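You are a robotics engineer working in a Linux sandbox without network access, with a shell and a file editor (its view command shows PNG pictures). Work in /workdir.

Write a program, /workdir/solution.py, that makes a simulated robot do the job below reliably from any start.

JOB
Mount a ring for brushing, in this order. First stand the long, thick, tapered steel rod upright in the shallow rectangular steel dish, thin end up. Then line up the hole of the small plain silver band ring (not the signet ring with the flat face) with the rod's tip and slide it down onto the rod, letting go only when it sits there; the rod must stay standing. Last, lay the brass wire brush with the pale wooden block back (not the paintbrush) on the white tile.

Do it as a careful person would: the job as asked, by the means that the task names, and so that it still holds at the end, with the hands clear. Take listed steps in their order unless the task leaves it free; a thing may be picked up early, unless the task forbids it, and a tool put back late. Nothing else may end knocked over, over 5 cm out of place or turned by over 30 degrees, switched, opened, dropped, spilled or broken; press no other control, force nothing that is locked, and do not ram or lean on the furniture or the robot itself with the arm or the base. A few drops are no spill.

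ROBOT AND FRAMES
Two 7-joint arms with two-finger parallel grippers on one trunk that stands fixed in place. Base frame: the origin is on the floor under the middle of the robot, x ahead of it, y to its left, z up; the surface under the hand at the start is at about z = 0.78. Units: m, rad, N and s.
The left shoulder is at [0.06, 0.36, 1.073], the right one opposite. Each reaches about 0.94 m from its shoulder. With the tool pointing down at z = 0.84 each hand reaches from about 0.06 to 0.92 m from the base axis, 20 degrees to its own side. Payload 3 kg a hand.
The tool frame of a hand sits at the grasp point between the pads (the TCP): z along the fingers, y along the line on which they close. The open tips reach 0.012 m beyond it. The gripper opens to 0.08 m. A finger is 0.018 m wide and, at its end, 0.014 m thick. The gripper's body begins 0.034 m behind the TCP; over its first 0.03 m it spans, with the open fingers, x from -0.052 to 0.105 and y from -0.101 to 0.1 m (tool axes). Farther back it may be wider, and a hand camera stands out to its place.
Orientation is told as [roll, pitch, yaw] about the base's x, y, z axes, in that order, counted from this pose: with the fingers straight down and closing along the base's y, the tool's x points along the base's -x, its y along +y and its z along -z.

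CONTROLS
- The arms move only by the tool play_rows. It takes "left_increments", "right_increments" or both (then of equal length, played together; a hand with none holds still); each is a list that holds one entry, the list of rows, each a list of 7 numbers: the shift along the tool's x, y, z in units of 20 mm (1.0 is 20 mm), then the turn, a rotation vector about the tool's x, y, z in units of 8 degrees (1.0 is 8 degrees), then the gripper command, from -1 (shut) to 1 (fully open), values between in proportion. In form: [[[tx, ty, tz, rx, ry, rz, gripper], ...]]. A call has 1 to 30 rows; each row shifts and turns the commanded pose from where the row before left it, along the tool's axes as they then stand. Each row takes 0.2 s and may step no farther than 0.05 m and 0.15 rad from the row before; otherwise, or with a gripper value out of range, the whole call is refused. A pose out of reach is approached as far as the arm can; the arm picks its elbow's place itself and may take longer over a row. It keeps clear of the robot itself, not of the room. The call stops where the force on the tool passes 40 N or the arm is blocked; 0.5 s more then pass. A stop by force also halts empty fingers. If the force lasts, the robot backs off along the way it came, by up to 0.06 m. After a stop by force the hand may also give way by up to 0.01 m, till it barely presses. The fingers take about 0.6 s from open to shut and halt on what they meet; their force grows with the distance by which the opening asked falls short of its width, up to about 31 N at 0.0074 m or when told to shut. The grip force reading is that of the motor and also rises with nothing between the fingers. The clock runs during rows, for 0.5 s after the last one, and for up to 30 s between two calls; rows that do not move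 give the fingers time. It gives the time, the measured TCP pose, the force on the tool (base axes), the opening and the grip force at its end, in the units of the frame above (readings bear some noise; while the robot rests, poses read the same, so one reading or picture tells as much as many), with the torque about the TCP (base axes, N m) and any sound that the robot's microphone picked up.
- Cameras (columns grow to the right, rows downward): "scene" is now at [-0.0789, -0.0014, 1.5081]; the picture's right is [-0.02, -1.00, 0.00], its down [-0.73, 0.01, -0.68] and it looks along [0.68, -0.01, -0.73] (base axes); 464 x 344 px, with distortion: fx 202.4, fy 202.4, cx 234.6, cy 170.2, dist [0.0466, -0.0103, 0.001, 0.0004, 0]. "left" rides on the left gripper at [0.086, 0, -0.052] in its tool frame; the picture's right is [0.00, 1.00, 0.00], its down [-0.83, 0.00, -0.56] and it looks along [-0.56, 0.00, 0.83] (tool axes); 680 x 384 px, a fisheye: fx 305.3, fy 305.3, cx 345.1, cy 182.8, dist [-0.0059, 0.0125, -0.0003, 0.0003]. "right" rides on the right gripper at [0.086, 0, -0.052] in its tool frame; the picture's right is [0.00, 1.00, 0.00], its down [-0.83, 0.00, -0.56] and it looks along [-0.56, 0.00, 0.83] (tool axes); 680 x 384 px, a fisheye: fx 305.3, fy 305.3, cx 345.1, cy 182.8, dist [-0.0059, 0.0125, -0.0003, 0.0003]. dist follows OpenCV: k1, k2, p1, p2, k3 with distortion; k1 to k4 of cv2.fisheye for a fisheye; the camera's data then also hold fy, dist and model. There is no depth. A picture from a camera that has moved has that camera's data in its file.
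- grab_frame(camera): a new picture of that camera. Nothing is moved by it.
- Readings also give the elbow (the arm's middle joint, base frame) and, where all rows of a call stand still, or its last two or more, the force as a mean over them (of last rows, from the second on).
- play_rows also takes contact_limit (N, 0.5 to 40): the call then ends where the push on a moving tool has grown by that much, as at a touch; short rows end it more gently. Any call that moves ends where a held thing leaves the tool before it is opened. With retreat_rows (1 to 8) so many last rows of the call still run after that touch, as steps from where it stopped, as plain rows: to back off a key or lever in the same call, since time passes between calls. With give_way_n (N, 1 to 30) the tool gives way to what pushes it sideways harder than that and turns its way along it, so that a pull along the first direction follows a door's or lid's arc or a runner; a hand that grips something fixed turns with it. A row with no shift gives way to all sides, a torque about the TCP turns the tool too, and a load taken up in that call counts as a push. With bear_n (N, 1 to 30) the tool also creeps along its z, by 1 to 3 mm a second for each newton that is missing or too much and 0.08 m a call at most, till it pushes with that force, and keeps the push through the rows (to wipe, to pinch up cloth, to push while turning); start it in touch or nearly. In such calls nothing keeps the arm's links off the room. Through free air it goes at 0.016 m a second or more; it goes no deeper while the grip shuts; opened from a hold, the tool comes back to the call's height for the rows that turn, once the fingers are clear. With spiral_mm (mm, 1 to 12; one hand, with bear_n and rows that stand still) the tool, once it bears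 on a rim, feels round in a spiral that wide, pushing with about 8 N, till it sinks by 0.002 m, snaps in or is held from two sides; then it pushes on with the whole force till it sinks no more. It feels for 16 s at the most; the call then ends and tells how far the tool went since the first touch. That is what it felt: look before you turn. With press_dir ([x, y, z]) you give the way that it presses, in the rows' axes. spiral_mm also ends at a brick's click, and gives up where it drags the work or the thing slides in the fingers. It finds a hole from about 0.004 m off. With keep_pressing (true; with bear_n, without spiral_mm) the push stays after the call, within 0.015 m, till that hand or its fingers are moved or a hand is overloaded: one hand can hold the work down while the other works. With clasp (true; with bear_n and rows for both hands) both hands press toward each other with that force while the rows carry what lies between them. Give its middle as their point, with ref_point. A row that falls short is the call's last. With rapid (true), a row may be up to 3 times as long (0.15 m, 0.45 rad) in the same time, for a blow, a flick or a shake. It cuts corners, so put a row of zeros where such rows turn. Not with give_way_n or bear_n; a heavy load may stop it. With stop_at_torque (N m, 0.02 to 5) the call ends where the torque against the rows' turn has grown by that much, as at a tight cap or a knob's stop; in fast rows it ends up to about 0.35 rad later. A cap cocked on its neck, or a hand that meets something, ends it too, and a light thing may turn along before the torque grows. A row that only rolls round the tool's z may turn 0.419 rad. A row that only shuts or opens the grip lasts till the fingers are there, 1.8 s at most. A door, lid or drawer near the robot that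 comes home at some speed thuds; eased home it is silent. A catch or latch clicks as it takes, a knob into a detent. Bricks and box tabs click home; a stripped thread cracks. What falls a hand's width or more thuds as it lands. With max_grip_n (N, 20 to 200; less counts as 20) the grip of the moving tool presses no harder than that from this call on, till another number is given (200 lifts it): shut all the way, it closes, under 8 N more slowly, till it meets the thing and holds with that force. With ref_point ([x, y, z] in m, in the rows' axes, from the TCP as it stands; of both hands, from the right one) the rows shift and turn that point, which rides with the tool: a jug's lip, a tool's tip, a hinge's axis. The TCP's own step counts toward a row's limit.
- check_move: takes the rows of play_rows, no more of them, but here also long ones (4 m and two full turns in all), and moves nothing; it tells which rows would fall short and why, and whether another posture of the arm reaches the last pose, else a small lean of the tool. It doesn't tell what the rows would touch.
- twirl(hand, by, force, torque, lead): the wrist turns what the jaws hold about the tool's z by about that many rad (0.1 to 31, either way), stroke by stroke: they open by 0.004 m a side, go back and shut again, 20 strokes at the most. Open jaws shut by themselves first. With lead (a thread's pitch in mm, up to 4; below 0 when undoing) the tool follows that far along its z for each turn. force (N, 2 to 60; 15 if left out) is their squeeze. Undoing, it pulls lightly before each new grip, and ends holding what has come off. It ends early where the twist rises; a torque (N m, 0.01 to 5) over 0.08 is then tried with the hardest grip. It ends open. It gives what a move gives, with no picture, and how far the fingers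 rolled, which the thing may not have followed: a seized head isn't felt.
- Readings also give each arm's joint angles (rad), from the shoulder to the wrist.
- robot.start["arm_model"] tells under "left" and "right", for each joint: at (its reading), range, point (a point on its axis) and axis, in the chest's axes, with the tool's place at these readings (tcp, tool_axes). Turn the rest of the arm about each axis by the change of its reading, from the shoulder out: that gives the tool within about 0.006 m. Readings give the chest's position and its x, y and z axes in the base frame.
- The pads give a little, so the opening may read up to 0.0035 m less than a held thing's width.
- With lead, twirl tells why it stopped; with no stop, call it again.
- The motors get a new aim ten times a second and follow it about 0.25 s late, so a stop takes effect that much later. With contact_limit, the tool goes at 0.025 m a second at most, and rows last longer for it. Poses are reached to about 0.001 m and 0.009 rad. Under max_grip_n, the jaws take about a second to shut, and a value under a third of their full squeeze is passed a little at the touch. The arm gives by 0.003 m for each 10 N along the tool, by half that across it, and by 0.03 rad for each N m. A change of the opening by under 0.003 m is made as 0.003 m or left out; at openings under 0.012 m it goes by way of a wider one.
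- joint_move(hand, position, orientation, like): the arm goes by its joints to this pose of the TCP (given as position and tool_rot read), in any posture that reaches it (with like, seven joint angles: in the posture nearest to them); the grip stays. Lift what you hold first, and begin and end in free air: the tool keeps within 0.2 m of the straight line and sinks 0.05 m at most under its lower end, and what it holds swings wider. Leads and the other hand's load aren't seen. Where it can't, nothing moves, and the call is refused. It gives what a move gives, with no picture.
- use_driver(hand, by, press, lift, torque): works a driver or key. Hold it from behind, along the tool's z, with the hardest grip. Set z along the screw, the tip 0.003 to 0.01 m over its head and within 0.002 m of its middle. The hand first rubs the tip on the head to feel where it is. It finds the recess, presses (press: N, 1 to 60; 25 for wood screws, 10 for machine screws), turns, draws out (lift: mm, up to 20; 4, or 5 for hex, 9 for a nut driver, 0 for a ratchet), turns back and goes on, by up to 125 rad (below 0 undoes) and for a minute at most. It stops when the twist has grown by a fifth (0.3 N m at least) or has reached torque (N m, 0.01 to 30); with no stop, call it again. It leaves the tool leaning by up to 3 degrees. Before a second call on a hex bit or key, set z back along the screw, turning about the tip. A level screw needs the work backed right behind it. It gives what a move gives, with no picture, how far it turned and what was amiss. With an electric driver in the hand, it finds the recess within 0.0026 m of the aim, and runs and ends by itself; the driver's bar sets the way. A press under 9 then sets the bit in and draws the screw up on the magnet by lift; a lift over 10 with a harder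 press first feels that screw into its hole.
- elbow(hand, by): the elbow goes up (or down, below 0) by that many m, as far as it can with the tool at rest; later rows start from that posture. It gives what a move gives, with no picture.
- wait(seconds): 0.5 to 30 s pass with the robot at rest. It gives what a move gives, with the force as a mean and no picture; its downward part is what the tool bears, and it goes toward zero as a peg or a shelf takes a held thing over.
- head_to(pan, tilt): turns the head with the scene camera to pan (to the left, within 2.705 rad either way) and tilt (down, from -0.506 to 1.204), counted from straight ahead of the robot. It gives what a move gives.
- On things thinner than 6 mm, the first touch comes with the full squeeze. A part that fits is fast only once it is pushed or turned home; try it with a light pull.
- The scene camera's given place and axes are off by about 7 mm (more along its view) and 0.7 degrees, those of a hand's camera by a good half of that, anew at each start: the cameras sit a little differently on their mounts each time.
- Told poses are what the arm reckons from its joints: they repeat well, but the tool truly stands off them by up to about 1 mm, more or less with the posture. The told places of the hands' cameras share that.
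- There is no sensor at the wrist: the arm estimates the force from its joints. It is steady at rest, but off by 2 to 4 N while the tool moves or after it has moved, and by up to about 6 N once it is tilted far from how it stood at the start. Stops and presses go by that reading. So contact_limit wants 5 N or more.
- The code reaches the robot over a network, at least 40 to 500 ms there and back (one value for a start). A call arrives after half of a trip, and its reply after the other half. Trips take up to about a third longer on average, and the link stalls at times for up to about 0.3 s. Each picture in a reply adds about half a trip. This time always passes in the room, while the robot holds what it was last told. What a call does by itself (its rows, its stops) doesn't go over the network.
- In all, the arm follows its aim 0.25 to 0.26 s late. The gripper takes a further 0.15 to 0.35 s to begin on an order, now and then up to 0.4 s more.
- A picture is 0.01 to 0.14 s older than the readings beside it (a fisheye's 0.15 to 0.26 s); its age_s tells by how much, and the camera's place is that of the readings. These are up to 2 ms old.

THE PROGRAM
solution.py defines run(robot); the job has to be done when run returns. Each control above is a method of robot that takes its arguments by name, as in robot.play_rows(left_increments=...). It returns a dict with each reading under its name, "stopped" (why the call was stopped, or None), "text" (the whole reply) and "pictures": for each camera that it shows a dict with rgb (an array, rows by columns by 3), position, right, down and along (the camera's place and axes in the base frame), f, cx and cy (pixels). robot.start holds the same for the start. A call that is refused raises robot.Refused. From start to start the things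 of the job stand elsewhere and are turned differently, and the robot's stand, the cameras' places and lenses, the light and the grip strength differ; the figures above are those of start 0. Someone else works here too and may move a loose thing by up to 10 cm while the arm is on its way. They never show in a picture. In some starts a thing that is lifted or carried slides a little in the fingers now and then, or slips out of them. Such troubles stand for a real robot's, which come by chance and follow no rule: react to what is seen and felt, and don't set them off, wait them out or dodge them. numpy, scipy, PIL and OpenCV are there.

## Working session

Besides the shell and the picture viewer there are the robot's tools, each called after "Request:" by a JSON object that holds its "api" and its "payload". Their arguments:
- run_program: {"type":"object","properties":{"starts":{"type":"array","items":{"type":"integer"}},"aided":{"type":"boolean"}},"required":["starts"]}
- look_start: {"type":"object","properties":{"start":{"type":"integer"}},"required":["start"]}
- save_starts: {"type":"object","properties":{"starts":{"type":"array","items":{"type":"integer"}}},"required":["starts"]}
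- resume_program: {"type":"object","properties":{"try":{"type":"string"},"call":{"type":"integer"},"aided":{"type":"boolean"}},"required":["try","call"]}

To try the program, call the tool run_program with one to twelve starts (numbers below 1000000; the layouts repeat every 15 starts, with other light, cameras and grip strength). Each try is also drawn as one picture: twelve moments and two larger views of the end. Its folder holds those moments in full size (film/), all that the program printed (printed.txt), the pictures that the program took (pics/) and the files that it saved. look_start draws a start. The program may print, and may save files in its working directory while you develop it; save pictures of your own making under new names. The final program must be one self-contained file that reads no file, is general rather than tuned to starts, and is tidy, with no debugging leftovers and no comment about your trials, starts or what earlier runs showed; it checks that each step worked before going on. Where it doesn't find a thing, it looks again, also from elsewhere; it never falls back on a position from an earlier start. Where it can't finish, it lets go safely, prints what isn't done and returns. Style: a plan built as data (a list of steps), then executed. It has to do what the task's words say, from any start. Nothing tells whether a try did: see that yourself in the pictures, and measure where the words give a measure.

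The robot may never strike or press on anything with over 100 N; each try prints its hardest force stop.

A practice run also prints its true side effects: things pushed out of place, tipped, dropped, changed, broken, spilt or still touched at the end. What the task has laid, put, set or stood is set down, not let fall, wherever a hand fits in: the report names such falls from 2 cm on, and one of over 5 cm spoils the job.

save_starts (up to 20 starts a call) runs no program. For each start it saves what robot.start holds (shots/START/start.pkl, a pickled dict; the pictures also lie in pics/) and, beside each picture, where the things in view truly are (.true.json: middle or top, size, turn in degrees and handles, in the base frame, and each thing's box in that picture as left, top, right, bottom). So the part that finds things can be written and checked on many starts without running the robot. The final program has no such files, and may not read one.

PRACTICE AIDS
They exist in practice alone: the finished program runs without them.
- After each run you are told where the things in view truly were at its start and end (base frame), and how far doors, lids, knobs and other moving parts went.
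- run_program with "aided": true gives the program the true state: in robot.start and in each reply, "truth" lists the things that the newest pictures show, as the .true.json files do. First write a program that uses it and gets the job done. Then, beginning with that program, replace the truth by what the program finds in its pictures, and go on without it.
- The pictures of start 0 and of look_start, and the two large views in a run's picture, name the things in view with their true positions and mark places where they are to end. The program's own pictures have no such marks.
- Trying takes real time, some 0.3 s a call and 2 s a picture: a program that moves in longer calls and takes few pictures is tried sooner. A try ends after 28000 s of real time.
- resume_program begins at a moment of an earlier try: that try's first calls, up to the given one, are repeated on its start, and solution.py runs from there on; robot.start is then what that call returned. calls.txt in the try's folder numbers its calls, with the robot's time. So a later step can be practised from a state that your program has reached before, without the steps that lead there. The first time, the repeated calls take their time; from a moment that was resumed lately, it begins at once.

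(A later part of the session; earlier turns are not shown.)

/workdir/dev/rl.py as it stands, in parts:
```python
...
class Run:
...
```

```bash
cd /workdir && cat src/e_fit.py; cat dev/tail.py; cat dev/off.py
```

```text
# ---------------------------------------------------------------- measuring the rod and the ring in space

def dot(a, b):
    return (a * b).sum(-1, keepdims=True)


def brightness_across(view, points, outward, offsets):
    """The picture's brightness some pixels outward from each point of an outline, and which points are in sight."""
    pixels = view.project(points)
    normal = unit(view.project(points + 2e-4 * outward) - pixels)
    values = [cv2.remap(view.smooth, np.float32(pixels + offset * normal), None, cv2.INTER_LINEAR) for offset in offsets]
    return np.array(values), cv2.remap(view.clear, np.float32(pixels), None, cv2.INTER_LINEAR)


def outline_strength(view, points, outward, run, scale):
    """For each run of points along an outline: how surely a body ends there, and how much of the run is in sight."""
    values, seen = brightness_across(view, points, outward, scale * np.array([-1.0, 1.0, 3.0, 5.0]))
    runs = (len(points), -1, run)
    steps = ((values[1::2] - values[::2]) * seen).reshape(2, *runs).mean(-1)
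    sure = steps ** 2 / (steps ** 2 + 0.12 ** 2)
    return sure[0] - 0.5 * sure[1], seen.reshape(runs).mean(-1)


def rod_outline(view, base, axis, span):
    """The two sides and the two ends of the rod as a view sees them, for many guesses of its base and axis."""
    base, axis = base[:, None], axis[:, None]
    along = np.linspace(*span, 56)[:, None]
    radius = np.interp(along, *ROD_PROFILE)
    sight = base - view.position
    away = sight - axis * dot(sight, axis)
    sine = np.minimum(radius / np.linalg.norm(away, axis=-1, keepdims=True), 0.9)
    away = unit(away)
    side = np.cross(axis, away)
    outward = [way * side * np.sqrt(1 - sine ** 2) - away * sine for way in (1, -1)]
    points = [base + along * axis + radius * out for out in outward]
    arc = np.linspace(-0.9, 0.9, 8)[:, None]
    for end, way in ((0.0, -1), (ROD_LENGTH, 1)):
        radial = side * np.sin(arc) - away * np.cos(arc) * np.sign(way * (dot(sight, axis) + end))
        points.append(base + end * axis + np.interp(end, *ROD_PROFILE) * radial)
        outward.append(radial + way * axis * np.cos(arc))
    return np.concatenate(points, 1), np.concatenate(outward, 1)


def rod_score(views, base, axis, span=(0.0, ROD_LENGTH), scale=1.0):
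    """How well the rod's outline fits the views, for many guesses of its base and axis."""
    shares = np.append(np.ones(28), np.repeat([2.0 * (span[0] == 0), 2.0 * (span[1] == ROD_LENGTH)], 2))
    total, weights = 0.0, 0.0
    for view in views:
        strength, seen = outline_strength(view, *rod_outline(view, base, axis, span), 4, scale)
        total, weights = total + (strength * seen) @ shares, weights + seen.mean(0) @ shares
    return total / (weights + 2.0)


def lying_rod(place, yaw):
    """The base and axis of a rod that lies on its cone."""
    axis = unit(heading(yaw) - ROD_TAPER * UP)
    return place - ROD_BALANCE * axis, axis


def fit_lying_rod(views, guess, lengthwise=0.02):
    """Fits the rod's outline near a guess, moving it lengthwise by about so much, and trying its thin end either way."""
    views = sorted(views, key=lambda view: np.linalg.norm(view.position - guess.place))[:8]
    fits = []
    for yaw in (guess.yaw, guess.yaw + np.pi):
        def pose(x):
            return guess.place + x[..., :1] * heading(yaw) + x[..., 1:2] * heading(yaw + np.pi / 2), yaw + x[..., 2]

        best, score = search(lambda x: rod_score(views, *lying_rod(*pose(x))), np.zeros(3), [lengthwise, 0.004, 0.05])
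        fits.append(Found(*pose(best), score))
    return max(fits, key=lambda fit: fit.score)


def find_lying_rod(views, terrain):
    fits = [(guess.score, fit_lying_rod(views, guess)) for guess in candidates(ROD, views, WORK_AREA, terrain, 2)]
    rough_score, found = max(fits, key=lambda pair: pair[0] + pair[1].score)
    return found if (rough_score + found.score) / 2 > ROD.least_score else None


@dataclass
class Held:
    """A point of the thing in the fingers, and its axis, in the tool frame."""
    point: np.ndarray
    axis: np.ndarray

    def moved(self, shift, spin):
        return Held(self.point + shift, turn(spin) @ self.axis)

    def gripped_at(self, pose):
        """From the base frame into that of the tool at this pose."""
        return Held((self.point - pose[0]) @ pose[1], self.axis @ pose[1])

    def seen_from(self, view):
        return view.tool[0] + self.point @ view.tool[1].T, self.axis @ view.tool[1].T

    def upright_at(self, place, azimuth):
        """The pose that brings the point to the place, with the axis upright and the fingers toward the azimuth."""
        axes = frame(UP, heading(azimuth - np.pi / 2)) @ frame(self.axis, np.array([0.0, 1.0, 0.0])).T
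        return place - axes @ self.point, axes


def fit_held_rod(view, held, width):
    """Where the rod lies in the fingers now: lengthwise by its width between them, otherwise by its outline close to the camera."""
    across = np.cross(held.axis, (0, 1, 0))

    def guess(x):
        gripped = held.moved(x[..., :1] * across + x[..., 1:2] * (0, 1, 0), x[..., 2:3] * (0, 1, 0) + x[..., 3:] * across)
        return Held(gripped.point + gripped.axis * (width - ROD_GRIP_WIDTH) / (2 * ROD_TAPER), gripped.axis)

    def score(x):
        point, axis = guess(x).seen_from(view)
        doubt = 0.01 * ((x / [0.003, 0.001, 0.3, 0.02]) ** 2).sum(1) + 0.04 * np.tanh((x[:, 2] / 0.04) ** 2)
        return rod_score([view], point - ROD_BALANCE * axis, axis, (ROD_BALANCE, ROD_BALANCE + 0.085), 1.5) - doubt

    best, value = search(score, np.zeros(4), [0.004, 0.001, 0.25, 0.02], 18, 400)
    if value < 0.25:
        raise Setback("the rod does not show in the fingers")
    return guess(best)


def radials(view, centre, axis):
    """Directions round the axis, from the side that faces the view and back to it."""
    sight = view.position - centre
    near = unit(sight - axis * dot(sight, axis))[:, None]
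    angles = np.linspace(0, 2 * np.pi, 48, endpoint=False)[:, None]
    return near * np.cos(angles) + np.cross(axis[:, None], near) * np.sin(angles)


def fit_standing_rod(views, tip, spread, span=(0.0, ROD_LENGTH)):
    """Where the tip of the upright rod is, and how well the rod's outline fits."""
    def outline_fit(x):
        return rod_score(views, x - ROD_LENGTH * UP, np.tile(UP, (len(x), 1)), span)

    def score(x):
        total = outline_fit(x)
        for view in views:
            radial = radials(view, x, UP[None])
            (face, beyond), seen = brightness_across(view, x[:, None] + ROD_PROFILE[1][-1] * radial, radial, (-1.0, 1.0))
            total += (np.tanh((face - beyond) / 0.4) * seen).mean(1) / len(views)
        return total

    best = search(score, tip, [spread, spread, 0.002], 14)[0]
    return best, outline_fit(best[None])[0]


def find_standing_rod(views, near):
    """The tip of the rod, if it stands within a hand's breadth of the place."""
    grid = Grid(around(near, 0.06), 0.004)
    bases = grid.point(np.indices(grid.shape).reshape(2, -1), TABLE + DISH_FLOOR)
    base = bases[rod_score(views, bases, np.tile(UP, (len(bases), 1)), scale=2.0).argmax()]
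    tip, score = fit_standing_rod(views, base + ROD_LENGTH * UP, 0.004)
    return tip if score > 0.45 else None


def rim_brightness(view, centre, axis):
    """For many guesses of the ring's middle and axis: how clearly the near half of its upper rim shows as a bright line."""
    top, radial = (centre + axis * RING_HEIGHT / 2)[:, None], radials(view, centre, axis)[:, range(-14, 15)]
    inside, rim, outside = (view.sample(top + radial * radius, view.smooth)[0] for radius in RING_RIM + np.array([-0.001, 0, 0.001]))
    return (np.tanh((rim - inside) / 0.3) + np.tanh((rim - outside) / 0.3)).mean(1) / 2


def ring_score(view, centre, axis):
    """How well the ring fits: its upper rim, and the edges where its metal stands out from what is behind."""
    total, radial = 0.4 * rim_brightness(view, centre, axis), radials(view, centre, axis)
    for weight, level, radius, way, arc in ((0.5, 0.5, RING_BORE, 1, range(-7, 8)), (0.6, 0.5, RING_OUTSIDE, -1, range(14, 35)),
                                            (0.3, -0.5, RING_BORE, 1, range(17, 32)), (0.2, -0.5, RING_OUTSIDE, -1, range(-8, 9))):
        points = (centre + axis * level * RING_HEIGHT)[:, None] + radius * radial[:, arc]
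        (behind, metal), _ = brightness_across(view, points, way * radial[:, arc], (-1.5, 1.5))
        total += weight * np.tanh((metal - behind) / 0.4).mean(1)
    return total


def fit_held_ring(views, held, play):
    """Where the ring lies in the fingers now. It counts as tilted, or as shifted along its axis within the play, only on good evidence."""
    def guess(x):
        return held.moved(x[..., :3], x[..., 3:] * (0, 1, 0))

    def score(x):
        slide = x[:, :3] @ held.axis
        doubt = 0.05 * np.tanh((slide / 0.002) ** 2) + 0.1 * (slide / play) ** 4 + 0.08 * np.tanh((x[:, 3] / 0.05) ** 2)
        return sum(ring_score(view, *guess(x).seen_from(view)) for view in views) / len(views) - doubt

    best, value = max((search(score, np.zeros(4), [0.006, 0.002, 0.006, tilt], 18, 400) for tilt in (0.02, 0.4)), key=lambda fit: fit[1])
    if value < 0.45:
        raise Setback("the ring does not show in the fingers")
    return guess(best)


def ring_on_rod(views, tip):
    """How clearly the ring's rim shows at its seat on the rod."""
    centres = tip - np.arange(RING_SEAT - 0.003, RING_SEAT + 0.003, 0.0004)[:, None] * UP
    return np.mean([rim_brightness(view, centres, UP[None]) for view in views], 0).max()


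# ===== development logging =====
import sys as _sys, pickle as _pickle, time as _time, functools as _ft, traceback as _tb
_LOG = {'looks': [], 'calls': [], 'truth': {}}
np.set_printoptions(precision=4, suppress=True, linewidth=200)
def _name(x):
    for k, v in list(globals().items()):
        if v is x and k.isupper(): return k.lower()
        if isinstance(v, list) and k.isupper():
            for i, u in enumerate(v):
                if u is x: return '%s%d' % (k.lower(), i)
    return 'tile'
def _fmt(x):
    if isinstance(x, Found): return 'Found(%s yaw%.1f s%.2f)' % (x.place, np.degrees(x.yaw), x.score)
    if isinstance(x, Held): return 'Held(%s %s)' % (x.point * 1000, x.axis)
    if isinstance(x, Route): return 'Route(%s m%.2f d%s az%.0f q%s)' % (x.hand.side, x.merit, None if x.detail is None else np.round(x.detail, 2), np.degrees(bearing(x.poses[0][1][:, 2] + x.poses[0][1][:, 0] * 0.01)), x.posture.round(2))
    if isinstance(x, (tuple, list)): return '(' + ', '.join(_fmt(v) for v in x) + ')'
    if isinstance(x, Shape): return _name(x)
    if isinstance(x, (float, np.floating)): return '%.3f' % x
    return str(x)[:80]
def _wrap(name):
    f = globals().get(name)
    if f is None: return
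    @_ft.wraps(f)
    def g(*a, **k):
        t = _time.time(); r = f(*a, **k)
        def ids(v):
            if isinstance(v, View): return ('V', v.n)
            if isinstance(v, list) and v and isinstance(v[0], View): return ('VS', [u.n for u in v])
            if isinstance(v, (Held, Found)): return (type(v).__name__, {k: x for k, x in v.__dict__.items() if k != 'shape'})
            if isinstance(v, Shape): return ('Shape', _name(v))
            if isinstance(v, tuple): return tuple(ids(u) for u in v)
            return v if isinstance(v, (np.ndarray, float, int, np.floating, type(None))) else None
        _LOG['calls'].append((name, [ids(v) for v in a], ids(r)))
        print('  ', name, _fmt(a[0]) if isinstance(a[0], Shape) else '', '->', _fmt(r), '%.1fs' % (_time.time() - t)); return r
    globals()[name] = g
for _n in ('locate', 'find_lying_rod', 'fit_lying_rod', 'fit_held_rod', 'fit_standing_rod', 'fit_held_ring', 'find_tile', 'calibrate', 'ring_on_rod', 'find_standing_rod', 'find_ring', 'find_brush', 'fit_tip', 'fit_loose_ring'): _wrap(_n)
_choose = Job.choose
def _c(self, *a, **k):
    r = _choose(self, *a, **k); print('   choose', _fmt(r)); return r
class _Spy:
    def __init__(s, r): s._r = r; s.start = r.start; s.Refused = r.Refused; s.n = 0; s.clock = 0
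    def __getattr__(s, name):
        def call(**k):
            s.n += 1
            try: r = getattr(s._r, name)(**k)
            except s._r.Refused as e: print('  REFUSED', s.n, name, str(e)[:200]); s.n -= 1; raise
            s.last = r; s.clock = r.get('clock', s.clock)
            if r.get('stopped'): print('  STOP call', s.n, name, r['stopped'][:90], [(r[h + '_position'], r[h + '_contact_force'], r[h + '_gripper_width']) for h in SIDES if h + '_increments' in k or k.get('hand') == h])
            return r
        return call
_search = search
def search(*a, **k):
    r = _search(*a, **k)
    if _tb.extract_stack()[-2].name.startswith('fit_held'): print('     score %.2f' % r[1], r[0])
    return r
_settle = Hand.settle_up
def _s(self, reply, *a, **k):
    aim = self.aim
    try: return _settle(self, reply, *a, **k)
    except Setback as e:
        print('  SETBACK call', self.robot.n, self.side, e, 'aim', aim[0], 'pose', self.pose[0], self.joints, 'w', self.width, reply['text'][:200].replace('\n', ' ')); raise
Hand.settle_up = _s
_go = Job.go
def _g(self, route):
    if route is not None and _tb.extract_stack()[-2].name != 'view_from': print('   go', _fmt(route), 'clock', route.hand.robot.clock)
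    try: return _go(self, route)
    except Setback as e: print('   go failed:', e); raise
Job.go = _g
_look = Hand.look
_NAMES = {'ring mandrel': 'rod', 'plain band ring': 'ring', 'steel dish': 'dish', 'brass wire brush': 'brush', 'white tile': 'tile'}
def _l(self):
    v = _look(self); v.n = len(_LOG['looks']); tr = self.robot.last.get('truth') or []
    tr = {_NAMES[t['name']]: t for t in tr if t['name'] in _NAMES}
    who = [f.name for f in _tb.extract_stack()[:-1] if not f.name.startswith('<')][-1]
    pic = {k: x for k, x in v.picture.items() if k != 'rgb'}
    _LOG['looks'].append(dict(side=self.side, pic=pic, call=self.robot.n, tool=self.pose, width=self.width, truth=tr, who=who, mount=self.mount))
    if who != 'view_from': print('  look', v.n, 'call', self.robot.n, who, self.pose[0], 'w', self.width, {k: (t.get('centre'), t.get('tilt'), t['yaw']) for k, t in tr.items() if k in who})
    return v
Hand.look = _l
_home = Hand.home_in
def _h(self, *a):
    _home(self, *a)
    if self.robot.start.get('truth'):
        tr = {t['name']: t for t in self.robot.grab_frame(camera=self.side)['truth']}
        r, m = tr.get('plain band ring'), tr.get('ring mandrel')
        if r and m: print('  ALIGN', (np.array(r['centre']) - m['centre'])[:2] * 1000, 'tilt', r.get('tilt'), 'resid', (a[0] - self.pose[0]) * 1000)
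Hand.home_in = _h
_run = run
def run(robot):
    out = _sys.stdout; _sys.stdout = open('log.txt', 'w', buffering=1); spy = _Spy(robot)
    try: _run(spy)
    except Exception: _tb.print_exc(file=_sys.stdout); _tb.print_exc(file=out)
    finally:
        print('END clock', spy.clock); _pickle.dump(_LOG, open('log.pkl', 'wb')); _sys.stdout = out
        print(''.join(l for l in open('log.txt') if not l.startswith(' '))[-700:])
import sys; sys.path.insert(0,'/workdir/dev')
from rl import *
class R: start=pickle.load(open('/workdir/shots/1/start.pkl','rb'))
def surveys(r):
    ids=r.by('view_from'); out=[[ids[0]]]
    for a,b in zip(ids,ids[1:]):
        if b!=a+1 or (r.looks[a]['side']=='left' and r.looks[b]['side']=='right'): out.append([])
        out[-1].append(b)
    return out
def truth(r,ids):
    t={}
    for i in ids: t.update(r.looks[i]['truth'])
    return t
def job_at(r,ids,tip=None):
    j=Job(R); j.tip=tip; vs=[r.view(i) for i in ids]; take_stock(j,vs); return j,vs
def all_surveys(pattern='01[5-9]_start*'):
    out=[(f's{s}',(lambda s=s: survey_(s)[0])) for s in sorted(SURV)]
    for d in sorted(glob.glob('/workdir/runs/'+pattern)):
        if not os.path.exists(d+'/log.pkl'): continue
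        r=Run(d)
        for ids in surveys(r)[:3]:
            if len(ids)>=9: out.append((f"{os.path.basename(d).replace('start','')}:{ids[0]}",(lambda r=r,ids=ids:[r.view(i) for i in ids])))
    return out
```

```bash
cd /workdir && cut -c1-230 runs/019_start48/log.txt | head -80; cat dev/rl.py; ls runs/019_start48 runs/019_start48/film
```

```text
   calibrate  -> True 12.7s
   locate dish -> Found([ 0.6217 -0.2724  0.798 ] yaw27.2 s1.21) 6.6s
   fit_lying_rod  -> Found([0.6786 0.0682 0.7898] yaw17.5 s0.52) 5.4s
   fit_lying_rod  -> Found([ 0.699  -0.275   0.7898] yaw206.9 s0.28) 5.0s
   find_lying_rod  -> Found([0.6786 0.0682 0.7898] yaw17.5 s0.52) 23.1s
   locate ring -> Found([0.2707 0.2497 0.792 ] yaw45.6 s1.17) 3.7s
   find_tile  -> Found([0.2979 0.147  0.786 ] yaw3.9 s1.00) 1.1s
   locate brushes0 -> Found([ 0.3854 -0.1642  0.816 ] yaw124.4 s0.99) 5.3s
   locate brushes1 -> None 6.4s
   locate brushes2 -> None 2.7s
   locate brushes3 -> None 2.7s
   go Route(left m0.49 d0.2 az-163 q[ 0.23  0.68  0.23  1.47 -0.01  1.15 -2.41]) clock 117.9
  look 18 call 93 take_rod [0.6795 0.0684 0.9144] w 0.08 {'rod': ([0.685, 0.071, 0.789], 9, -162.0)}
  look 19 call 97 take_rod [0.6795 0.0681 0.8296] w 0.0499 {'rod': ([0.685, 0.071, 0.789], 9, -162.0)}
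   fit_lying_rod  -> Found([0.6786 0.0683 0.7898] yaw17.8 s0.47) 0.4s
   go Route(left m-0.50 d6.11 az-10 q[ 0.57  0.48  0.28  1.83 -1.39  0.55 -1.4 ]) clock 170.7
  look 20 call 107 stand_rod [ 0.5672 -0.1511  0.9701] w 0.0189 {'rod': ([0.572, -0.152, 0.963], 56, 170.0)}
   locate dish -> Found([ 0.622 -0.273  0.798] yaw27.1 s1.28) 0.2s
  STOP call 108 play_rows stopped in row 5 (left hand): the held thing left the tool; the commanded pose is now the  [([0.5952, -0.2164, 0.9575], [0.1, 3.3, 1.1], 0.0)]
  SETBACK call 108 left the thing slipped out of the fingers aim [ 0.6173 -0.2722  0.9453] pose [ 0.5952 -0.2164  0.9575] [ 0.754  0.677  0.176  1.592 -1.81   0.716 -1.016] w 0.0 clock: 181.4 left_position: [0.5952, -0.2164, 0.957
Could not stand the rod in the dish: the thing slipped out of the fingers
   locate dish -> Found([ 0.6076 -0.3812  0.798 ] yaw147.3 s1.21) 3.3s
   fit_lying_rod  -> Found([ 0.7506 -0.0912  0.7898] yaw315.9 s0.55) 1.7s
   fit_lying_rod  -> Found([ 0.5407 -0.3679  0.7898] yaw142.7 s0.24) 1.6s
   find_lying_rod  -> Found([ 0.7506 -0.0912  0.7898] yaw315.9 s0.55) 8.1s
   locate ring -> Found([0.271  0.2498 0.792 ] yaw37.0 s1.14) 1.6s
   locate tile -> Found([0.2974 0.1471 0.786 ] yaw4.1 s1.03) 2.9s
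   locate brushes0 -> Found([ 0.3856 -0.1642  0.816 ] yaw124.5 s0.98) 2.4s
   locate brushes1 -> None 3.6s
   locate brushes2 -> None 2.6s
   locate brushes3 -> None 4.1s
   go Route(right m-0.33 d0.2 az136 q[ 0.22  0.85  0.17  1.18  0.05  1.2  -2.06]) clock 310.5
  look 39 call 210 take_rod [ 0.7514 -0.092   0.915 ] w 0.08 {'rod': ([0.755, -0.095, 0.79], 80, 136.0)}
  look 40 call 214 take_rod [ 0.7513 -0.0921  0.8297] w 0.0499 {'rod': ([0.755, -0.095, 0.79], 80, 136.0)}
   fit_lying_rod  -> Found([ 0.7507 -0.0911  0.7898] yaw316.1 s0.56) 0.4s
   go Route(right m-0.12 d5.24 az-60 q[ 0.2   0.3   0.14  2.03 -1.08  0.98 -1.04]) clock 372.1
  STOP call 221 joint_move stopped (right hand): the held thing left the tool; the commanded pose is now the measured [([0.6896, -0.2252, 0.9393], [0.7, -0.1, -0.7], 0.0)]
  SETBACK call 221 right the thing slipped out of the fingers aim [ 0.6654 -0.2614  0.9699] pose [ 0.6896 -0.2252  0.9393] [ 0.199  0.456  0.157  1.831 -0.803  1.002 -1.307] w 0.0 clock: 377.4 left_position: [0.2998, 0.5986, 1.149
   go failed: the thing slipped out of the fingers
Could not stand the rod in the dish: the thing slipped out of the fingers
   locate dish -> Found([ 0.6078 -0.3813  0.798 ] yaw147.3 s1.21) 3.3s
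   fit_lying_rod  -> Found([ 0.643  -0.3101  0.7898] yaw321.4 s0.58) 2.5s
   fit_lying_rod  -> Found([ 0.6406 -0.4465  0.7898] yaw146.8 s0.35) 2.2s
   find_lying_rod  -> Found([ 0.643  -0.3101  0.7898] yaw321.4 s0.58) 14.5s
   locate ring -> Found([0.2707 0.2498 0.792 ] yaw26.4 s1.12) 1.9s
   locate tile -> Found([0.2973 0.147  0.786 ] yaw4.1 s1.03) 5.0s
   locate brushes0 -> Found([ 0.3855 -0.1644  0.816 ] yaw124.5 s0.96) 5.8s
   locate brushes1 -> None 7.6s
   locate brushes2 -> None 7.7s
   locate brushes3 -> None 7.2s
   go failed: the place is out of reach or too cramped
Could not stand the rod in the dish: the place is out of reach or too cramped
   locate dish -> Found([ 0.6077 -0.381   0.798 ] yaw147.3 s1.20) 2.4s
   fit_lying_rod  -> Found([ 0.6429 -0.3103  0.7898] yaw321.4 s0.59) 1.8s
   fit_lying_rod  -> Found([ 0.5408 -0.3681  0.7898] yaw142.9 s0.25) 1.9s
   find_lying_rod  -> Found([ 0.6429 -0.3103  0.7898] yaw321.4 s0.59) 7.8s
   locate ring -> Found([0.2709 0.2497 0.792 ] yaw25.7 s1.10) 1.9s
   locate tile -> Found([0.2974 0.1469 0.786 ] yaw4.2 s1.03) 3.3s
   locate brushes0 -> Found([ 0.3855 -0.1641  0.816 ] yaw124.5 s0.98) 2.7s
   locate brushes1 -> None 3.8s
   locate brushes2 -> None 4.4s
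   locate brushes3 -> None 6.8s
   go failed: the place is out of reach or too cramped
Could not stand the rod in the dish: the place is out of reach or too cramped
   locate dish -> Found([ 0.6076 -0.3813  0.798 ] yaw147.2 s1.20) 2.8s
   fit_lying_rod  -> Found([ 0.6433 -0.3104  0.7898] yaw321.4 s0.57) 1.7s
   fit_lying_rod  -> Found([0.6617 0.4093 0.7898] yaw271.2 s0.26) 1.7s
   find_lying_rod  -> Found([ 0.6433 -0.3104  0.7898] yaw321.4 s0.57) 8.7s
   locate ring -> Found([0.2709 0.2497 0.792 ] yaw12.9 s1.23) 1.6s
   locate tile -> Found([0.2974 0.1471 0.786 ] yaw4.1 s1.03) 3.2s
   locate brushes0 -> Found([ 0.3854 -0.1644  0.816 ] yaw124.6 s0.99) 2.4s
   locate brushes1 -> None 3.6s
   locate brushes2 -> None 2.5s
   locate brushes3 -> None 3.8s
   go failed: the place is out of reach or too cramped
Could not stand the rod in the dish: the place is out of reach or too cramped
Not done: stand the rod in the dish; slide the ring onto the rod
END clock 846.2
import sys; sys.path.insert(0,'/workdir/dev')
from lib import *
import os
np.set_printoptions(precision=4,suppress=True,linewidth=200)
class Run:
    def __init__(s,d):
        s.d=d if d.startswith('/') else '/workdir/runs/'+d
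        s.L=pickle.load(open(s.d+'/log.pkl','rb')); s.looks=s.L['looks']; s.calls=s.L['calls']
        s.files={}
        for f in glob.glob(s.d+'/pics/*_left.json')+glob.glob(s.d+'/pics/*_right.json'):
            s.files.setdefault(tuple(np.round(json.load(open(f))['position'],4)),[]).append(f[:-4]+'png')
    def file(s,n):
        key=tuple(np.round(s.looks[n]['pic']['position'],4))
        fs=sorted(s.files[key],key=lambda f:int(os.path.basename(f).split('_')[0]))
        k=sum(tuple(np.round(l['pic']['position'],4))==key for l in s.looks[:n])
        return fs[min(k,len(fs)-1)]
    def bgr(s,n): return cv2.imread(s.file(n))
    def view(s,n):
        l=s.looks[n]; p=dict(l['pic']); p['rgb']=s.bgr(n)[:,:,::-1]
        return View(p,l['mount'],l['tool'],l['width'])
    def by(s,who): return [i for i,l in enumerate(s.looks) if l['who']==who]
if __name__=='__main__':
    out,cols,scale=sys.argv[1],int(sys.argv[2]),float(sys.argv[3]); ims=[]
    for a in sys.argv[4:]:
        d,ns=a.split(':'); r=Run(d)
        for n in ns.split(','):
            im=cv2.resize(r.bgr(int(n)),None,fx=scale,fy=scale,interpolation=cv2.INTER_AREA); cv2.putText(im,n,(3,14),0,0.5,(0,255,255),1); ims.append(im)
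    cv2.imwrite(out,tile_(ims,cols))
runs/019_start48:
calls.txt
film
film.png
log.pkl
log.txt
pics
printed.txt
solution.py

runs/019_start48/film:
00_0s.png
01_22s.png
02_56s.png
03_82s.png
04_117s.png
05_176s.png
06_245s.png
07_306s.png
08_447s.png
09_561s.png
10_763s.png
11_846s.png
```

```bash
cd /workdir && dev/py dev/rl.py pics/a.png 2 1.0 019_start48:18,19,20,39,40,43,46,47
```

```text
(no output)
```

View /workdir/pics/a.png

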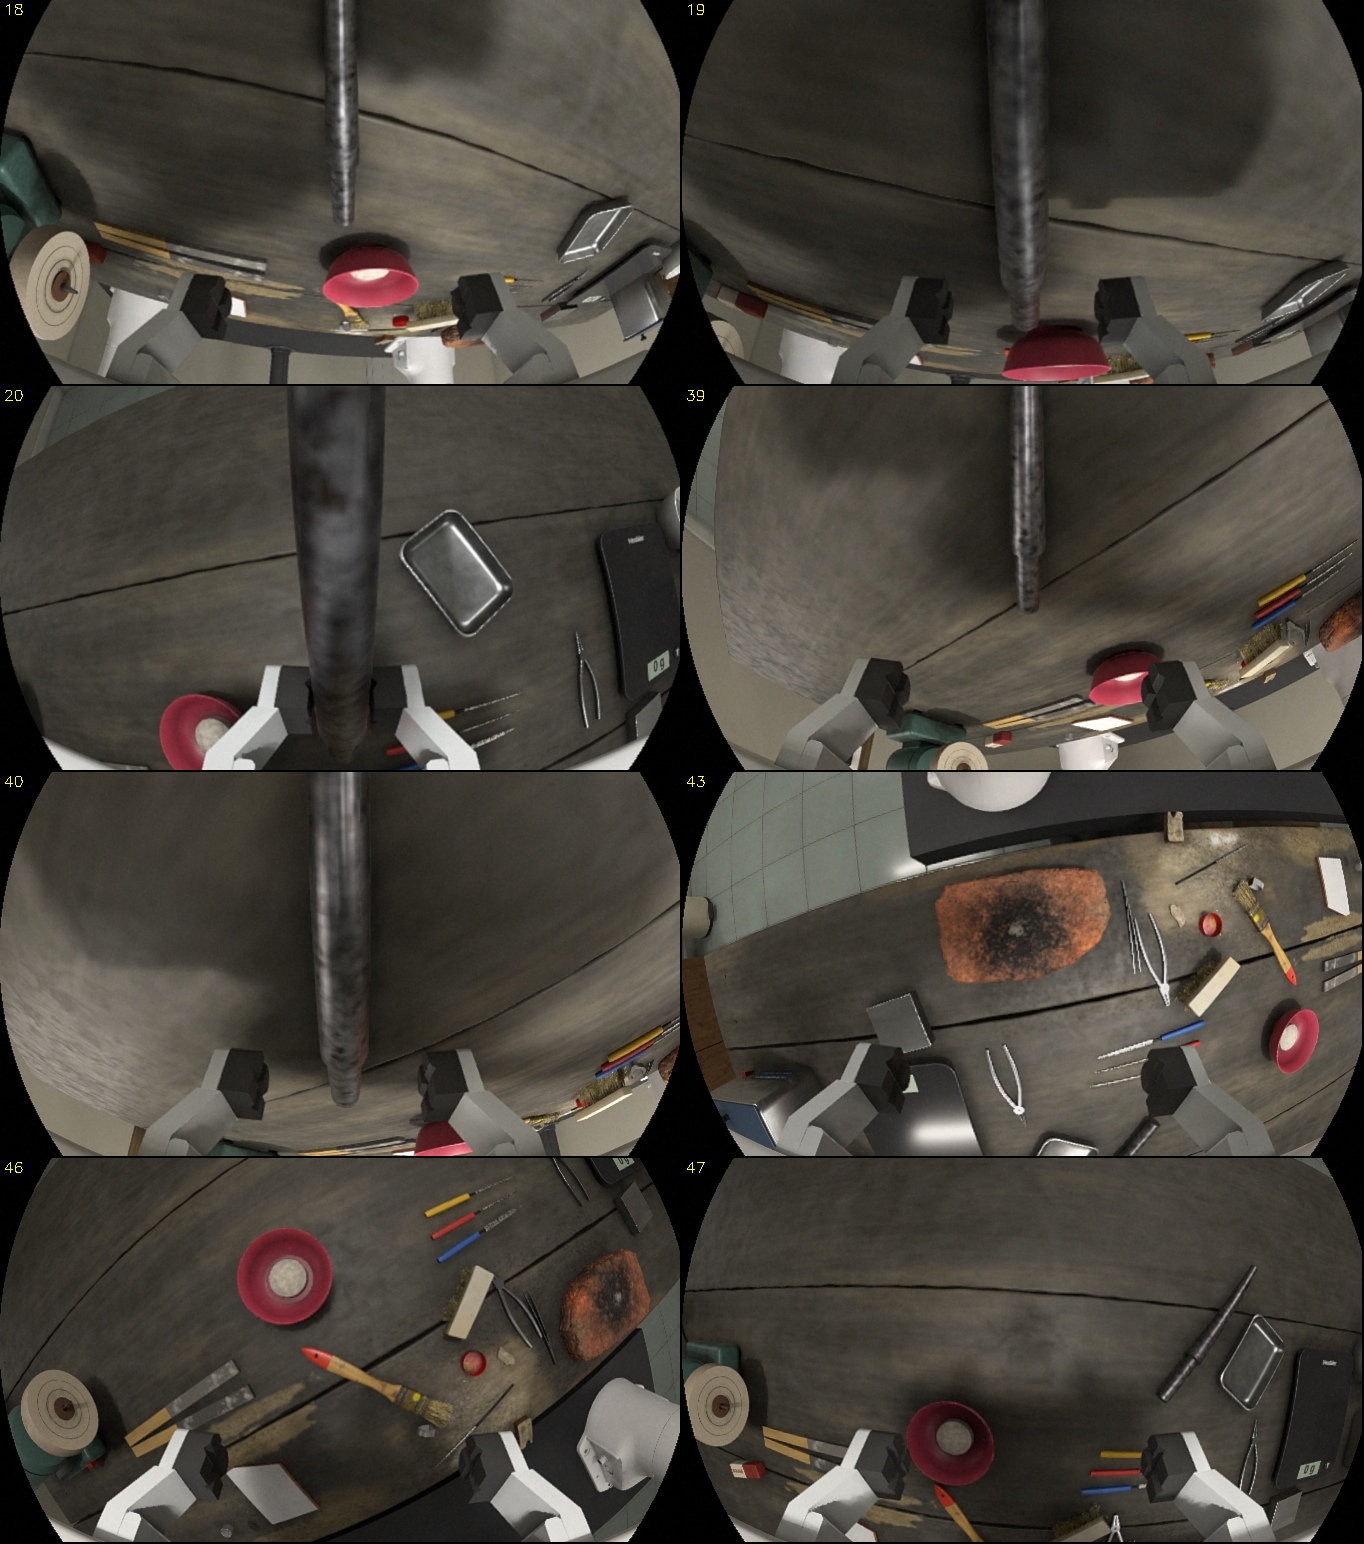

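```bash
cd /workdir && for d in runs/0[01][0-9]_start*; do [ -f $d/log.txt ] || continue; n=$(grep -c "SETBACK.*slipped" $d/log.txt); [ $n -gt 0 ] && { echo "== $d"; grep -B4 "SETBACK.*slipped" $d/log.txt | grep -E "look|STOP|SETBACK|go Route" | cut -c1-200; }; done; ls runs | wc -l
```

```text
== runs/016_start35
  look 18 call 92 take_rod [0.6507 0.0707 0.9141] w 0.0801 {'rod': ([0.653, 0.073, 0.79], 2, -128.0)}
  look 19 call 96 take_rod [0.6502 0.0701 0.8295] w 0.0499 {'rod': ([0.653, 0.073, 0.79], 2, -128.0)}
  STOP call 100 play_rows stopped in row 5 (left hand): the held thing left the tool; the commanded pose is now the  [([0.6513, 0.0701, 0.8144], [-1.3, -0.7, 2.4], 0.0)]
  SETBACK call 100 left the thing slipped out of the fingers aim [0.6507 0.0702 0.8145] pose [0.6513 0.0701 0.8144] [ 0.38   0.705  0.045  1.723  0.236  0.78  -1.988] w 0.0 clock: 136.3 left_position:
== runs/016_start40
  STOP call 513 play_rows stopped in row 13 (left hand): the force on the tool changed by as much as was asked; the  [([0.5976, -0.2363, 1.0273], [-2.1, -0.6, -1.0], 0.0151)]
   go Route(left m-0.20 dNone az-110 q[ 0.56  0.39 -0.05  2.16  0.72  0.65  1.14]) clock 879.8
  STOP call 521 joint_move stopped (left hand): the held thing left the tool; the commanded pose is now the measured  [([0.5444, 0.0269, 1.0117], [-2.4, 0.3, -1.9], 0.0)]
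  SETBACK call 521 left the thing slipped out of the fingers aim [0.5373 0.0545 1.0062] pose [0.5444 0.0269 1.0117] [ 0.592  0.157 -0.068  2.054  0.438  0.909  0.958] w 0.0 clock: 892.1 left_position:
  look 119 call 662 take_brush [ 0.3972 -0.3021  0.8592] w 0.0497 {'brush': ([0.397, -0.303, 0.798], 0, -89.0)}
   go Route(right m-0.21 dNone az-176 q[ 1.02  0.43 -0.01  1.94  0.44  1.13  0.67]) clock 1141.0
  STOP call 669 joint_move stopped (right hand): the held thing left the tool; the commanded pose is now the measured [([0.3884, -0.1759, 0.901], [2.1, 1.2, -0.8], 0.0)]
  SETBACK call 669 right the thing slipped out of the fingers aim [ 0.3483 -0.0786  0.8989] pose [ 0.3884 -0.1759  0.901 ] [ 0.497 -0.012  0.11   2.545 -0.305  0.998 -0.342] w 0.0 clock: 1144.4 left_p
== runs/017_start38
  look 18 call 96 take_rod [ 0.6574 -0.0909  0.9145] w 0.0801 {'rod': ([0.66, -0.092, 0.789], 9, 121.0)}
  look 19 call 100 take_rod [ 0.6574 -0.0897  0.8298] w 0.0499 {'rod': ([0.66, -0.092, 0.789], 9, 121.0)}
  STOP call 104 play_rows stopped in row 6 (right hand): the held thing left the tool; the commanded pose is now the [([0.6581, -0.0907, 0.8192], [0.4, -1.2, -0.2], 0.0)]
  SETBACK call 104 right the thing slipped out of the fingers aim [ 0.6577 -0.09    0.8195] pose [ 0.6581 -0.0907  0.8192] [ 0.199  0.693  0.209  1.756  0.094  0.74  -1.813] w 0.0 clock: 160.7 left_po
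  look 52 call 288 take_brush [ 0.2522 -0.2228  0.8572] w 0.046 {'brush': ([0.251, -0.221, 0.798], 0, -175.0)}
   go Route(left m-1.17 dNone az162 q[-0.22 -0.54  1.17  2.91  0.87  0.66  0.2 ]) clock 441.9
  STOP call 294 joint_move stopped (left hand): the held thing left the tool; the commanded pose is now the measured  [([0.2688, -0.1216, 0.8673], [1.6, -1.2, 0.8], 0.0)]
  SETBACK call 294 left the thing slipped out of the fingers aim [ 0.2682 -0.099   0.8688] pose [ 0.2688 -0.1216  0.8673] [0.801 0.304 0.316 2.269 0.22  0.649 1.033] w 0.0 clock: 445.0 left_position: 
== runs/019_start48
   go Route(left m-0.50 d6.11 az-10 q[ 0.57  0.48  0.28  1.83 -1.39  0.55 -1.4 ]) clock 170.7
  look 20 call 107 stand_rod [ 0.5672 -0.1511  0.9701] w 0.0189 {'rod': ([0.572, -0.152, 0.963], 56, 170.0)}
  STOP call 108 play_rows stopped in row 5 (left hand): the held thing left the tool; the commanded pose is now the  [([0.5952, -0.2164, 0.9575], [0.1, 3.3, 1.1], 0.0)]
  SETBACK call 108 left the thing slipped out of the fingers aim [ 0.6173 -0.2722  0.9453] pose [ 0.5952 -0.2164  0.9575] [ 0.754  0.677  0.176  1.592 -1.81   0.716 -1.016] w 0.0 clock: 181.4 left_pos
  look 40 call 214 take_rod [ 0.7513 -0.0921  0.8297] w 0.0499 {'rod': ([0.755, -0.095, 0.79], 80, 136.0)}
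   go Route(right m-0.12 d5.24 az-60 q[ 0.2   0.3   0.14  2.03 -1.08  0.98 -1.04]) clock 372.1
  STOP call 221 joint_move stopped (right hand): the held thing left the tool; the commanded pose is now the measured [([0.6896, -0.2252, 0.9393], [0.7, -0.1, -0.7], 0.0)]
  SETBACK call 221 right the thing slipped out of the fingers aim [ 0.6654 -0.2614  0.9699] pose [ 0.6896 -0.2252  0.9393] [ 0.199  0.456  0.157  1.831 -0.803  1.002 -1.307] w 0.0 clock: 377.4 left_po
== runs/019_start49
  look 19 call 101 take_rod [0.6756 0.0356 0.8295] w 0.0499 {'rod': ([0.679, 0.034, 0.789], 9, 152.0)}
   go Route(right m-0.14 d5.41 az-50 q[ 0.27  0.34  0.05  1.99 -1.13  0.85 -1.14]) clock 147.8
  STOP call 108 joint_move stopped (right hand): the held thing left the tool; the commanded pose is now the measured [([0.6978, -0.2166, 0.9606], [1.1, -2.1, 0.6], 0.0)]
  SETBACK call 108 right the thing slipped out of the fingers aim [ 0.694  -0.2406  0.9698] pose [ 0.6978 -0.2166  0.9606] [ 0.284  0.391  0.07   1.915 -1.004  0.873 -1.255] w 0.0 clock: 152.2 left_po
== runs/019_start51
  look 18 call 96 take_rod [ 0.6621 -0.1434  0.9148] w 0.0799 {'rod': ([0.658, -0.148, 0.79], 2, 92.0)}
  look 19 call 100 take_rod [ 0.6623 -0.143   0.8296] w 0.05 {'rod': ([0.658, -0.148, 0.79], 2, 92.0)}
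  STOP call 104 play_rows stopped in row 6 (right hand): the held thing left the tool; the commanded pose is now the [([0.6584, -0.1445, 0.8195], [1.8, -1.8, 0.2], 0.0)]
  SETBACK call 104 right the thing slipped out of the fingers aim [ 0.6578 -0.1438  0.8195] pose [ 0.6584 -0.1445  0.8195] [ 0.161  0.614  0.166  1.916  0.182  0.576 -1.475] w 0.0 clock: 145.4 left_po
54
```

```bash
cd /workdir && sed -n 95,112p runs/019_start48/calls.txt | cut -c1-220; sed -n 212,224p runs/019_start48/calls.txt | cut -c1-220; cat dev/verdict.py; cat dev/lib.py | head -60
```

```text
95 160.1 s play_rows
96 161.4 s wait
97 161.8 s grab_frame
98 163.6 s play_rows
99 166.7 s play_rows
100 168.6 s play_rows
101 170.7 s play_rows
102 172.4 s play_rows
103 174.4 s joint_move
104 176.4 s joint_move
105 177.5 s play_rows
106 178.9 s wait
107 179.3 s grab_frame
108 181.4 s play_rows
109 182.6 s play_rows
110 184.3 s play_rows
111 186.2 s play_rows
112 187.5 s play_rows
212 361.7 s play_rows
213 363.1 s wait
214 363.5 s grab_frame
215 365.2 s play_rows
216 368.3 s play_rows
217 370.0 s play_rows
218 372.1 s play_rows
219 373.8 s play_rows
220 375.8 s joint_move
221 377.4 s joint_move
222 379.1 s play_rows
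223 381.0 s play_rows
224 382.1 s play_rows
from off import *
import re
for d in sorted(glob.glob(f'/workdir/runs/{sys.argv[1]}_start*')):
    r=Run(d); t=truth(r,range(len(r.looks))); L=open(d+'/log.txt').read()
    print(os.path.basename(d),{k:(t[k]['centre'],t[k].get('tilt')) for k in ('rod','ring','brush') if k in t},
      'ALIGN',re.findall(r'ALIGN \[(.*?)\] tilt (\d+)',L),'on_rod',re.findall(r'ring_on_rod  -> (\S+)',L),'rodfits',len(re.findall('fit_held_rod',L)),'stand',re.findall(r'fit_standing_rod.*\], (\S+)\)',L))
    for l in L.splitlines():
        if l.startswith('Could') or l.startswith('Not') or 'Error' in l or 'REFUSED' in l: print('    ',l[:160])
import glob,pickle,json,sys,time,numpy as np,cv2
_src=''.join(open(f).read() for f in sorted(glob.glob('/workdir/src/*.py')))
open('/tmp/prog.py','w').write(_src); sys.path.insert(0,'/tmp')
import prog; from prog import *
SURV={int(f.split('start')[1].split('/')[0]):f for f in glob.glob('/workdir/runs/01[12]_start*/survey.pkl')}
def survey_(s,cal=True):
    pics,tr=pickle.load(open(SURV[s],'rb'))
    m={'left':np.zeros(6),'right':np.zeros(6)}
    if cal:
        try: m=pickle.load(open(f'/tmp/cal{s}.pkl','rb'))
        except FileNotFoundError:
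            calibrate([View(p,m[c],t,0.08) for c,p,t in pics]); pickle.dump(m,open(f'/tmp/cal{s}.pkl','wb'))
    return [View(p,m[c],t,0.08) for c,p,t in pics],tr,m
def rgb8(col): return np.clip(np.exp(col)-12,0,255).astype(np.uint8)[:,:,::-1].copy()
def tile_(ims,cols):
    H=max(a.shape[0] for a in ims); W=max(a.shape[1] for a in ims)
    ims=[cv2.copyMakeBorder(a if a.ndim==3 else cv2.cvtColor(a,8),0,H-a.shape[0]+2,0,W-a.shape[1]+2,0) for a in ims]
    while len(ims)%cols: ims.append(np.zeros_like(ims[0]))
    return np.vstack([np.hstack(ims[i:i+cols]) for i in range(0,len(ims),cols)])
def heights(s):
    try: return np.load(f'/tmp/H{s}.npy')
    except FileNotFoundError:
        H=measure_heights(survey_(s)[0],Grid(WORK_AREA,0.002)); np.save(f'/tmp/H{s}.npy',H); return H
def hcol(H): return cv2.applyColorMap((np.sqrt(np.clip(H,0,0.2)/0.2)*255).astype(np.uint8),cv2.COLORMAP_TURBO)[::-1,::-1]
```

```bash
cd /workdir && for d in runs/01[3-9]_start*; do [ -f $d/log.txt ] || continue; echo "$(basename $d): $(grep -E '^(Could|Not)' $d/log.txt | sed 's/Could not //' | cut -c1-100 | tr '\n' '|')"; done; cat dev/scen_ring.py; cat dev/sm.sh
```

```text
013_start16: stand the rod in the dish: the dish is not to be seen|
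014_start0: lay the brush on the tile: the hand fell short of its aim|
014_start16: lay the brush on the tile: the brush is not to be seen|
014_start4: stand the rod in the dish: there is no clear way for the arm|stand the rod in the dish: there is no clear way for the arm|stand the rod in the dish: there is no clear way for the arm|
015_start30: 
015_start31: 
015_start4: 
015_start7: 
016_start32: 
016_start33: slide the ring onto the rod: the ring is not to be seen|slide the ring onto the rod: it found no way there; nothing moved|
016_start35: stand the rod in the dish: the thing slipped out of the fingers|slide the ring onto the rod: the fingers met something on the way down|slide the ring onto the rod: the fingers met something on the way down|
016_start36: slide the ring onto the rod: the ring is not to be seen|
016_start38: 
016_start39: 
016_start40: stand the rod in the dish: the place is out of reach or too cramped|stand the rod in the dish: the place is out of reach or too cramped|slide the ring onto the rod: the ring is not to be seen|slide the ring onto the rod: the ring did not slide down to its seat|lay the brush on the tile: the thing slipped out of the fingers|slide the ring onto the rod: the ring is not to be seen|slide the ring onto the rod: the ring is not to be seen|Not done: slide the ring onto the rod; lay the brush on the tile|
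016_start41: stand the rod in the dish: the rod is no longer where it was|stand the rod in the dish: the rod is no longer where it was|stand the rod in the dish: the rod is no longer where it was|stand the rod in the dish: the rod is no longer where it was|stand the rod in the dish: the rod is no longer where it was|stand the rod in the dish: the rod is no longer where it was|stand the rod in the dish: the rod is no longer where it was|Not done: stand the rod in the dish; slide the ring onto the rod; lay the brush on the tile|
017_start38: stand the rod in the dish: the thing slipped out of the fingers|lay the brush on the tile: the thing slipped out of the fingers|
017_start40: 
017_start41: 
017_start42: 
018_start43: 
018_start44: 
018_start45: 
018_start46: 
018_start47: 
019_start48: stand the rod in the dish: the thing slipped out of the fingers|stand the rod in the dish: the thing slipped out of the fingers|stand the rod in the dish: the place is out of reach or too cramped|stand the rod in the dish: the place is out of reach or too cramped|stand the rod in the dish: the place is out of reach or too cramped|Not done: stand the rod in the dish; slide the ring onto the rod|
019_start49: stand the rod in the dish: the thing slipped out of the fingers|slide the ring onto the rod: practice drop|slide the ring onto the rod: practice drop|slide the ring onto the rod: the ring is not to be seen|slide the ring onto the rod: the ring is not to be seen|Not done: slide the ring onto the rod|
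019_start50: slide the ring onto the rod: practice drop|slide the ring onto the rod: practice drop|slide the ring onto the rod: the ring is not to be seen|slide the ring onto the rod: the ring is not to be seen|slide the ring onto the rod: the ring is not to be seen|Not done: slide the ring onto the rod|
019_start51: stand the rod in the dish: the thing slipped out of the fingers|slide the ring onto the rod: practice drop|slide the ring onto the rod: practice drop|slide the ring onto the rod: the ring is not to be seen|slide the ring onto the rod: the ring is not to be seen|Not done: slide the ring onto the rod|

# ----- practice scenario: let the ring fall on purpose -----
_drops = [0]
_rng = np.random.default_rng()
def _truth(hand, name):
    for side in (hand.side, 'scene'):
        for t in hand.robot.grab_frame(camera=side).get('truth') or []:
            if t['name'] == name: return t['centre'], t.get('tilt'), t['yaw']
_line_up = line_up_ring
def line_up_ring(job, hand, *a):
    _drops[0] += 1
    if _drops[0] > 3: return _line_up(job, hand, *a)
    route = job.go(best_route(hand, ring_routes(job.tip, job.held), job.terrain, 0.05))
    back = -heading(route.detail)
    hand.move(route.poses[1][0] + 0.015 * back, route.poses[1][1] @ turn(np.array([0, 1, 0]) * (0, 0.2, 0.6)[_drops[0] - 1]))
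    hand.load = None; hand.opening = 0.03
    hand.shift(0.06 * heading(route.detail + np.pi + _rng.uniform(-1.2, 1.2)), step=0.015)
    hand.robot.wait(seconds=3)
    print('Dropped', hand.pose[0], _truth(hand, 'plain band ring'))
    raise Setback('practice drop')
del PLAN[4]
MOST_SETBACKS = 5
# summary of runs: sh dev/sm.sh 016
for d in /workdir/runs/$1_start*; do echo "== $(basename $d)"; grep -E "^[A-Z]|STOP|SETB|REFUSED|ALIGN|go |Error|score|ring_on|fit_stand|None" $d/log.txt | sed -e 's/play_rows stopped in row/row/; s/the force on the tool changed by as much as was asked; the[a-z ]*/touch /' | cut -c1-${2:-150}; done
```

```bash
cd /workdir && cat > dev/moved.py <<'E'
from off import *
for d in sorted(glob.glob('/workdir/runs/01[4-9]_start*')):
    if not os.path.exists(d+'/log.pkl'): continue
    r=Run(d); last={}; out=[]
    for i,l in enumerate(r.looks):
        for k,t in l['truth'].items():
            c=np.array(t.get('centre') or t.get('top'))
            if k in last and np.linalg.norm(c-last[k][0])>0.015 and c[2]<0.81 and last[k][0][2]<0.81 : out.append(f"{k} {last[k][0]}->{c} yaw {last[k][2]}->{t['yaw']} looks {last[k][1]}-{i} {l['who']}")
            last[k]=(c,i,t['yaw'])
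    out=[o for o in out if 'lay_brush' not in o or not o.startswith('brush')]
    if out: print(os.path.basename(d)); [print('   ',o) for o in out]
E
dev/py dev/moved.py
```

```text
014_start0
    rod [0.669 0.069 0.789]->[0.669 0.069 0.809] yaw -118.0->-118.0 looks 19-20 take_rod
014_start16
    rod [0.635 0.089 0.79 ]->[0.635 0.09  0.809] yaw 87.0->87.0 looks 19-20 take_rod
016_start33
    ring [0.271 0.25  0.786]->[0.341 0.304 0.786] yaw 74.0->83.0 looks 19-25 take_ring
016_start36
    ring [0.489 0.103 0.786]->[0.567 0.046 0.786] yaw 151.0->150.0 looks 24-25 take_ring
016_start40
    ring [0.495 0.088 0.786]->[0.536 0.055 0.786] yaw 44.0->46.0 looks 60-61 take_ring
    brush [ 0.397 -0.303  0.798]->[ 0.337 -0.086  0.797] yaw -89.0->-111.0 looks 119-120 view_from
017_start38
    brush [ 0.251 -0.221  0.798]->[ 0.262 -0.138  0.795] yaw -175.0->-135.0 looks 52-53 view_from
019_start48
    dish [ 0.623 -0.273  0.789]->[ 0.609 -0.382  0.789] yaw 27.0->-33.0 looks 20-22 view_from
    rod [ 0.755 -0.095  0.79 ]->[ 0.648 -0.314  0.79 ] yaw 136.0->141.0 looks 40-41 view_from
019_start49
    rod [0.679 0.034 0.789]->[ 0.728 -0.288  0.79 ] yaw 152.0->132.0 looks 19-20 view_from
    ring [0.213 0.094 0.786]->[ 0.596 -0.311  0.786] yaw 2.0->-106.0 looks 46-47 view_from
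    ring [ 0.596 -0.311  0.786]->[ 0.693 -0.354  0.792] yaw -106.0->37.0 looks 66-67 view_from
019_start50
    ring [0.478 0.174 0.786]->[ 0.512 -0.276  0.786] yaw -2.0->-42.0 looks 26-27 view_from
    ring [ 0.512 -0.276  0.786]->[ 0.613 -0.285  0.792] yaw -42.0->110.0 looks 46-47 view_from
019_start51
    ring [0.489 0.103 0.786]->[ 0.559 -0.209  0.786] yaw 151.0->77.0 looks 46-47 view_from
    ring [ 0.559 -0.209  0.786]->[ 0.54  -0.251  0.788] yaw 77.0->-21.0 looks 66-67 view_from
```

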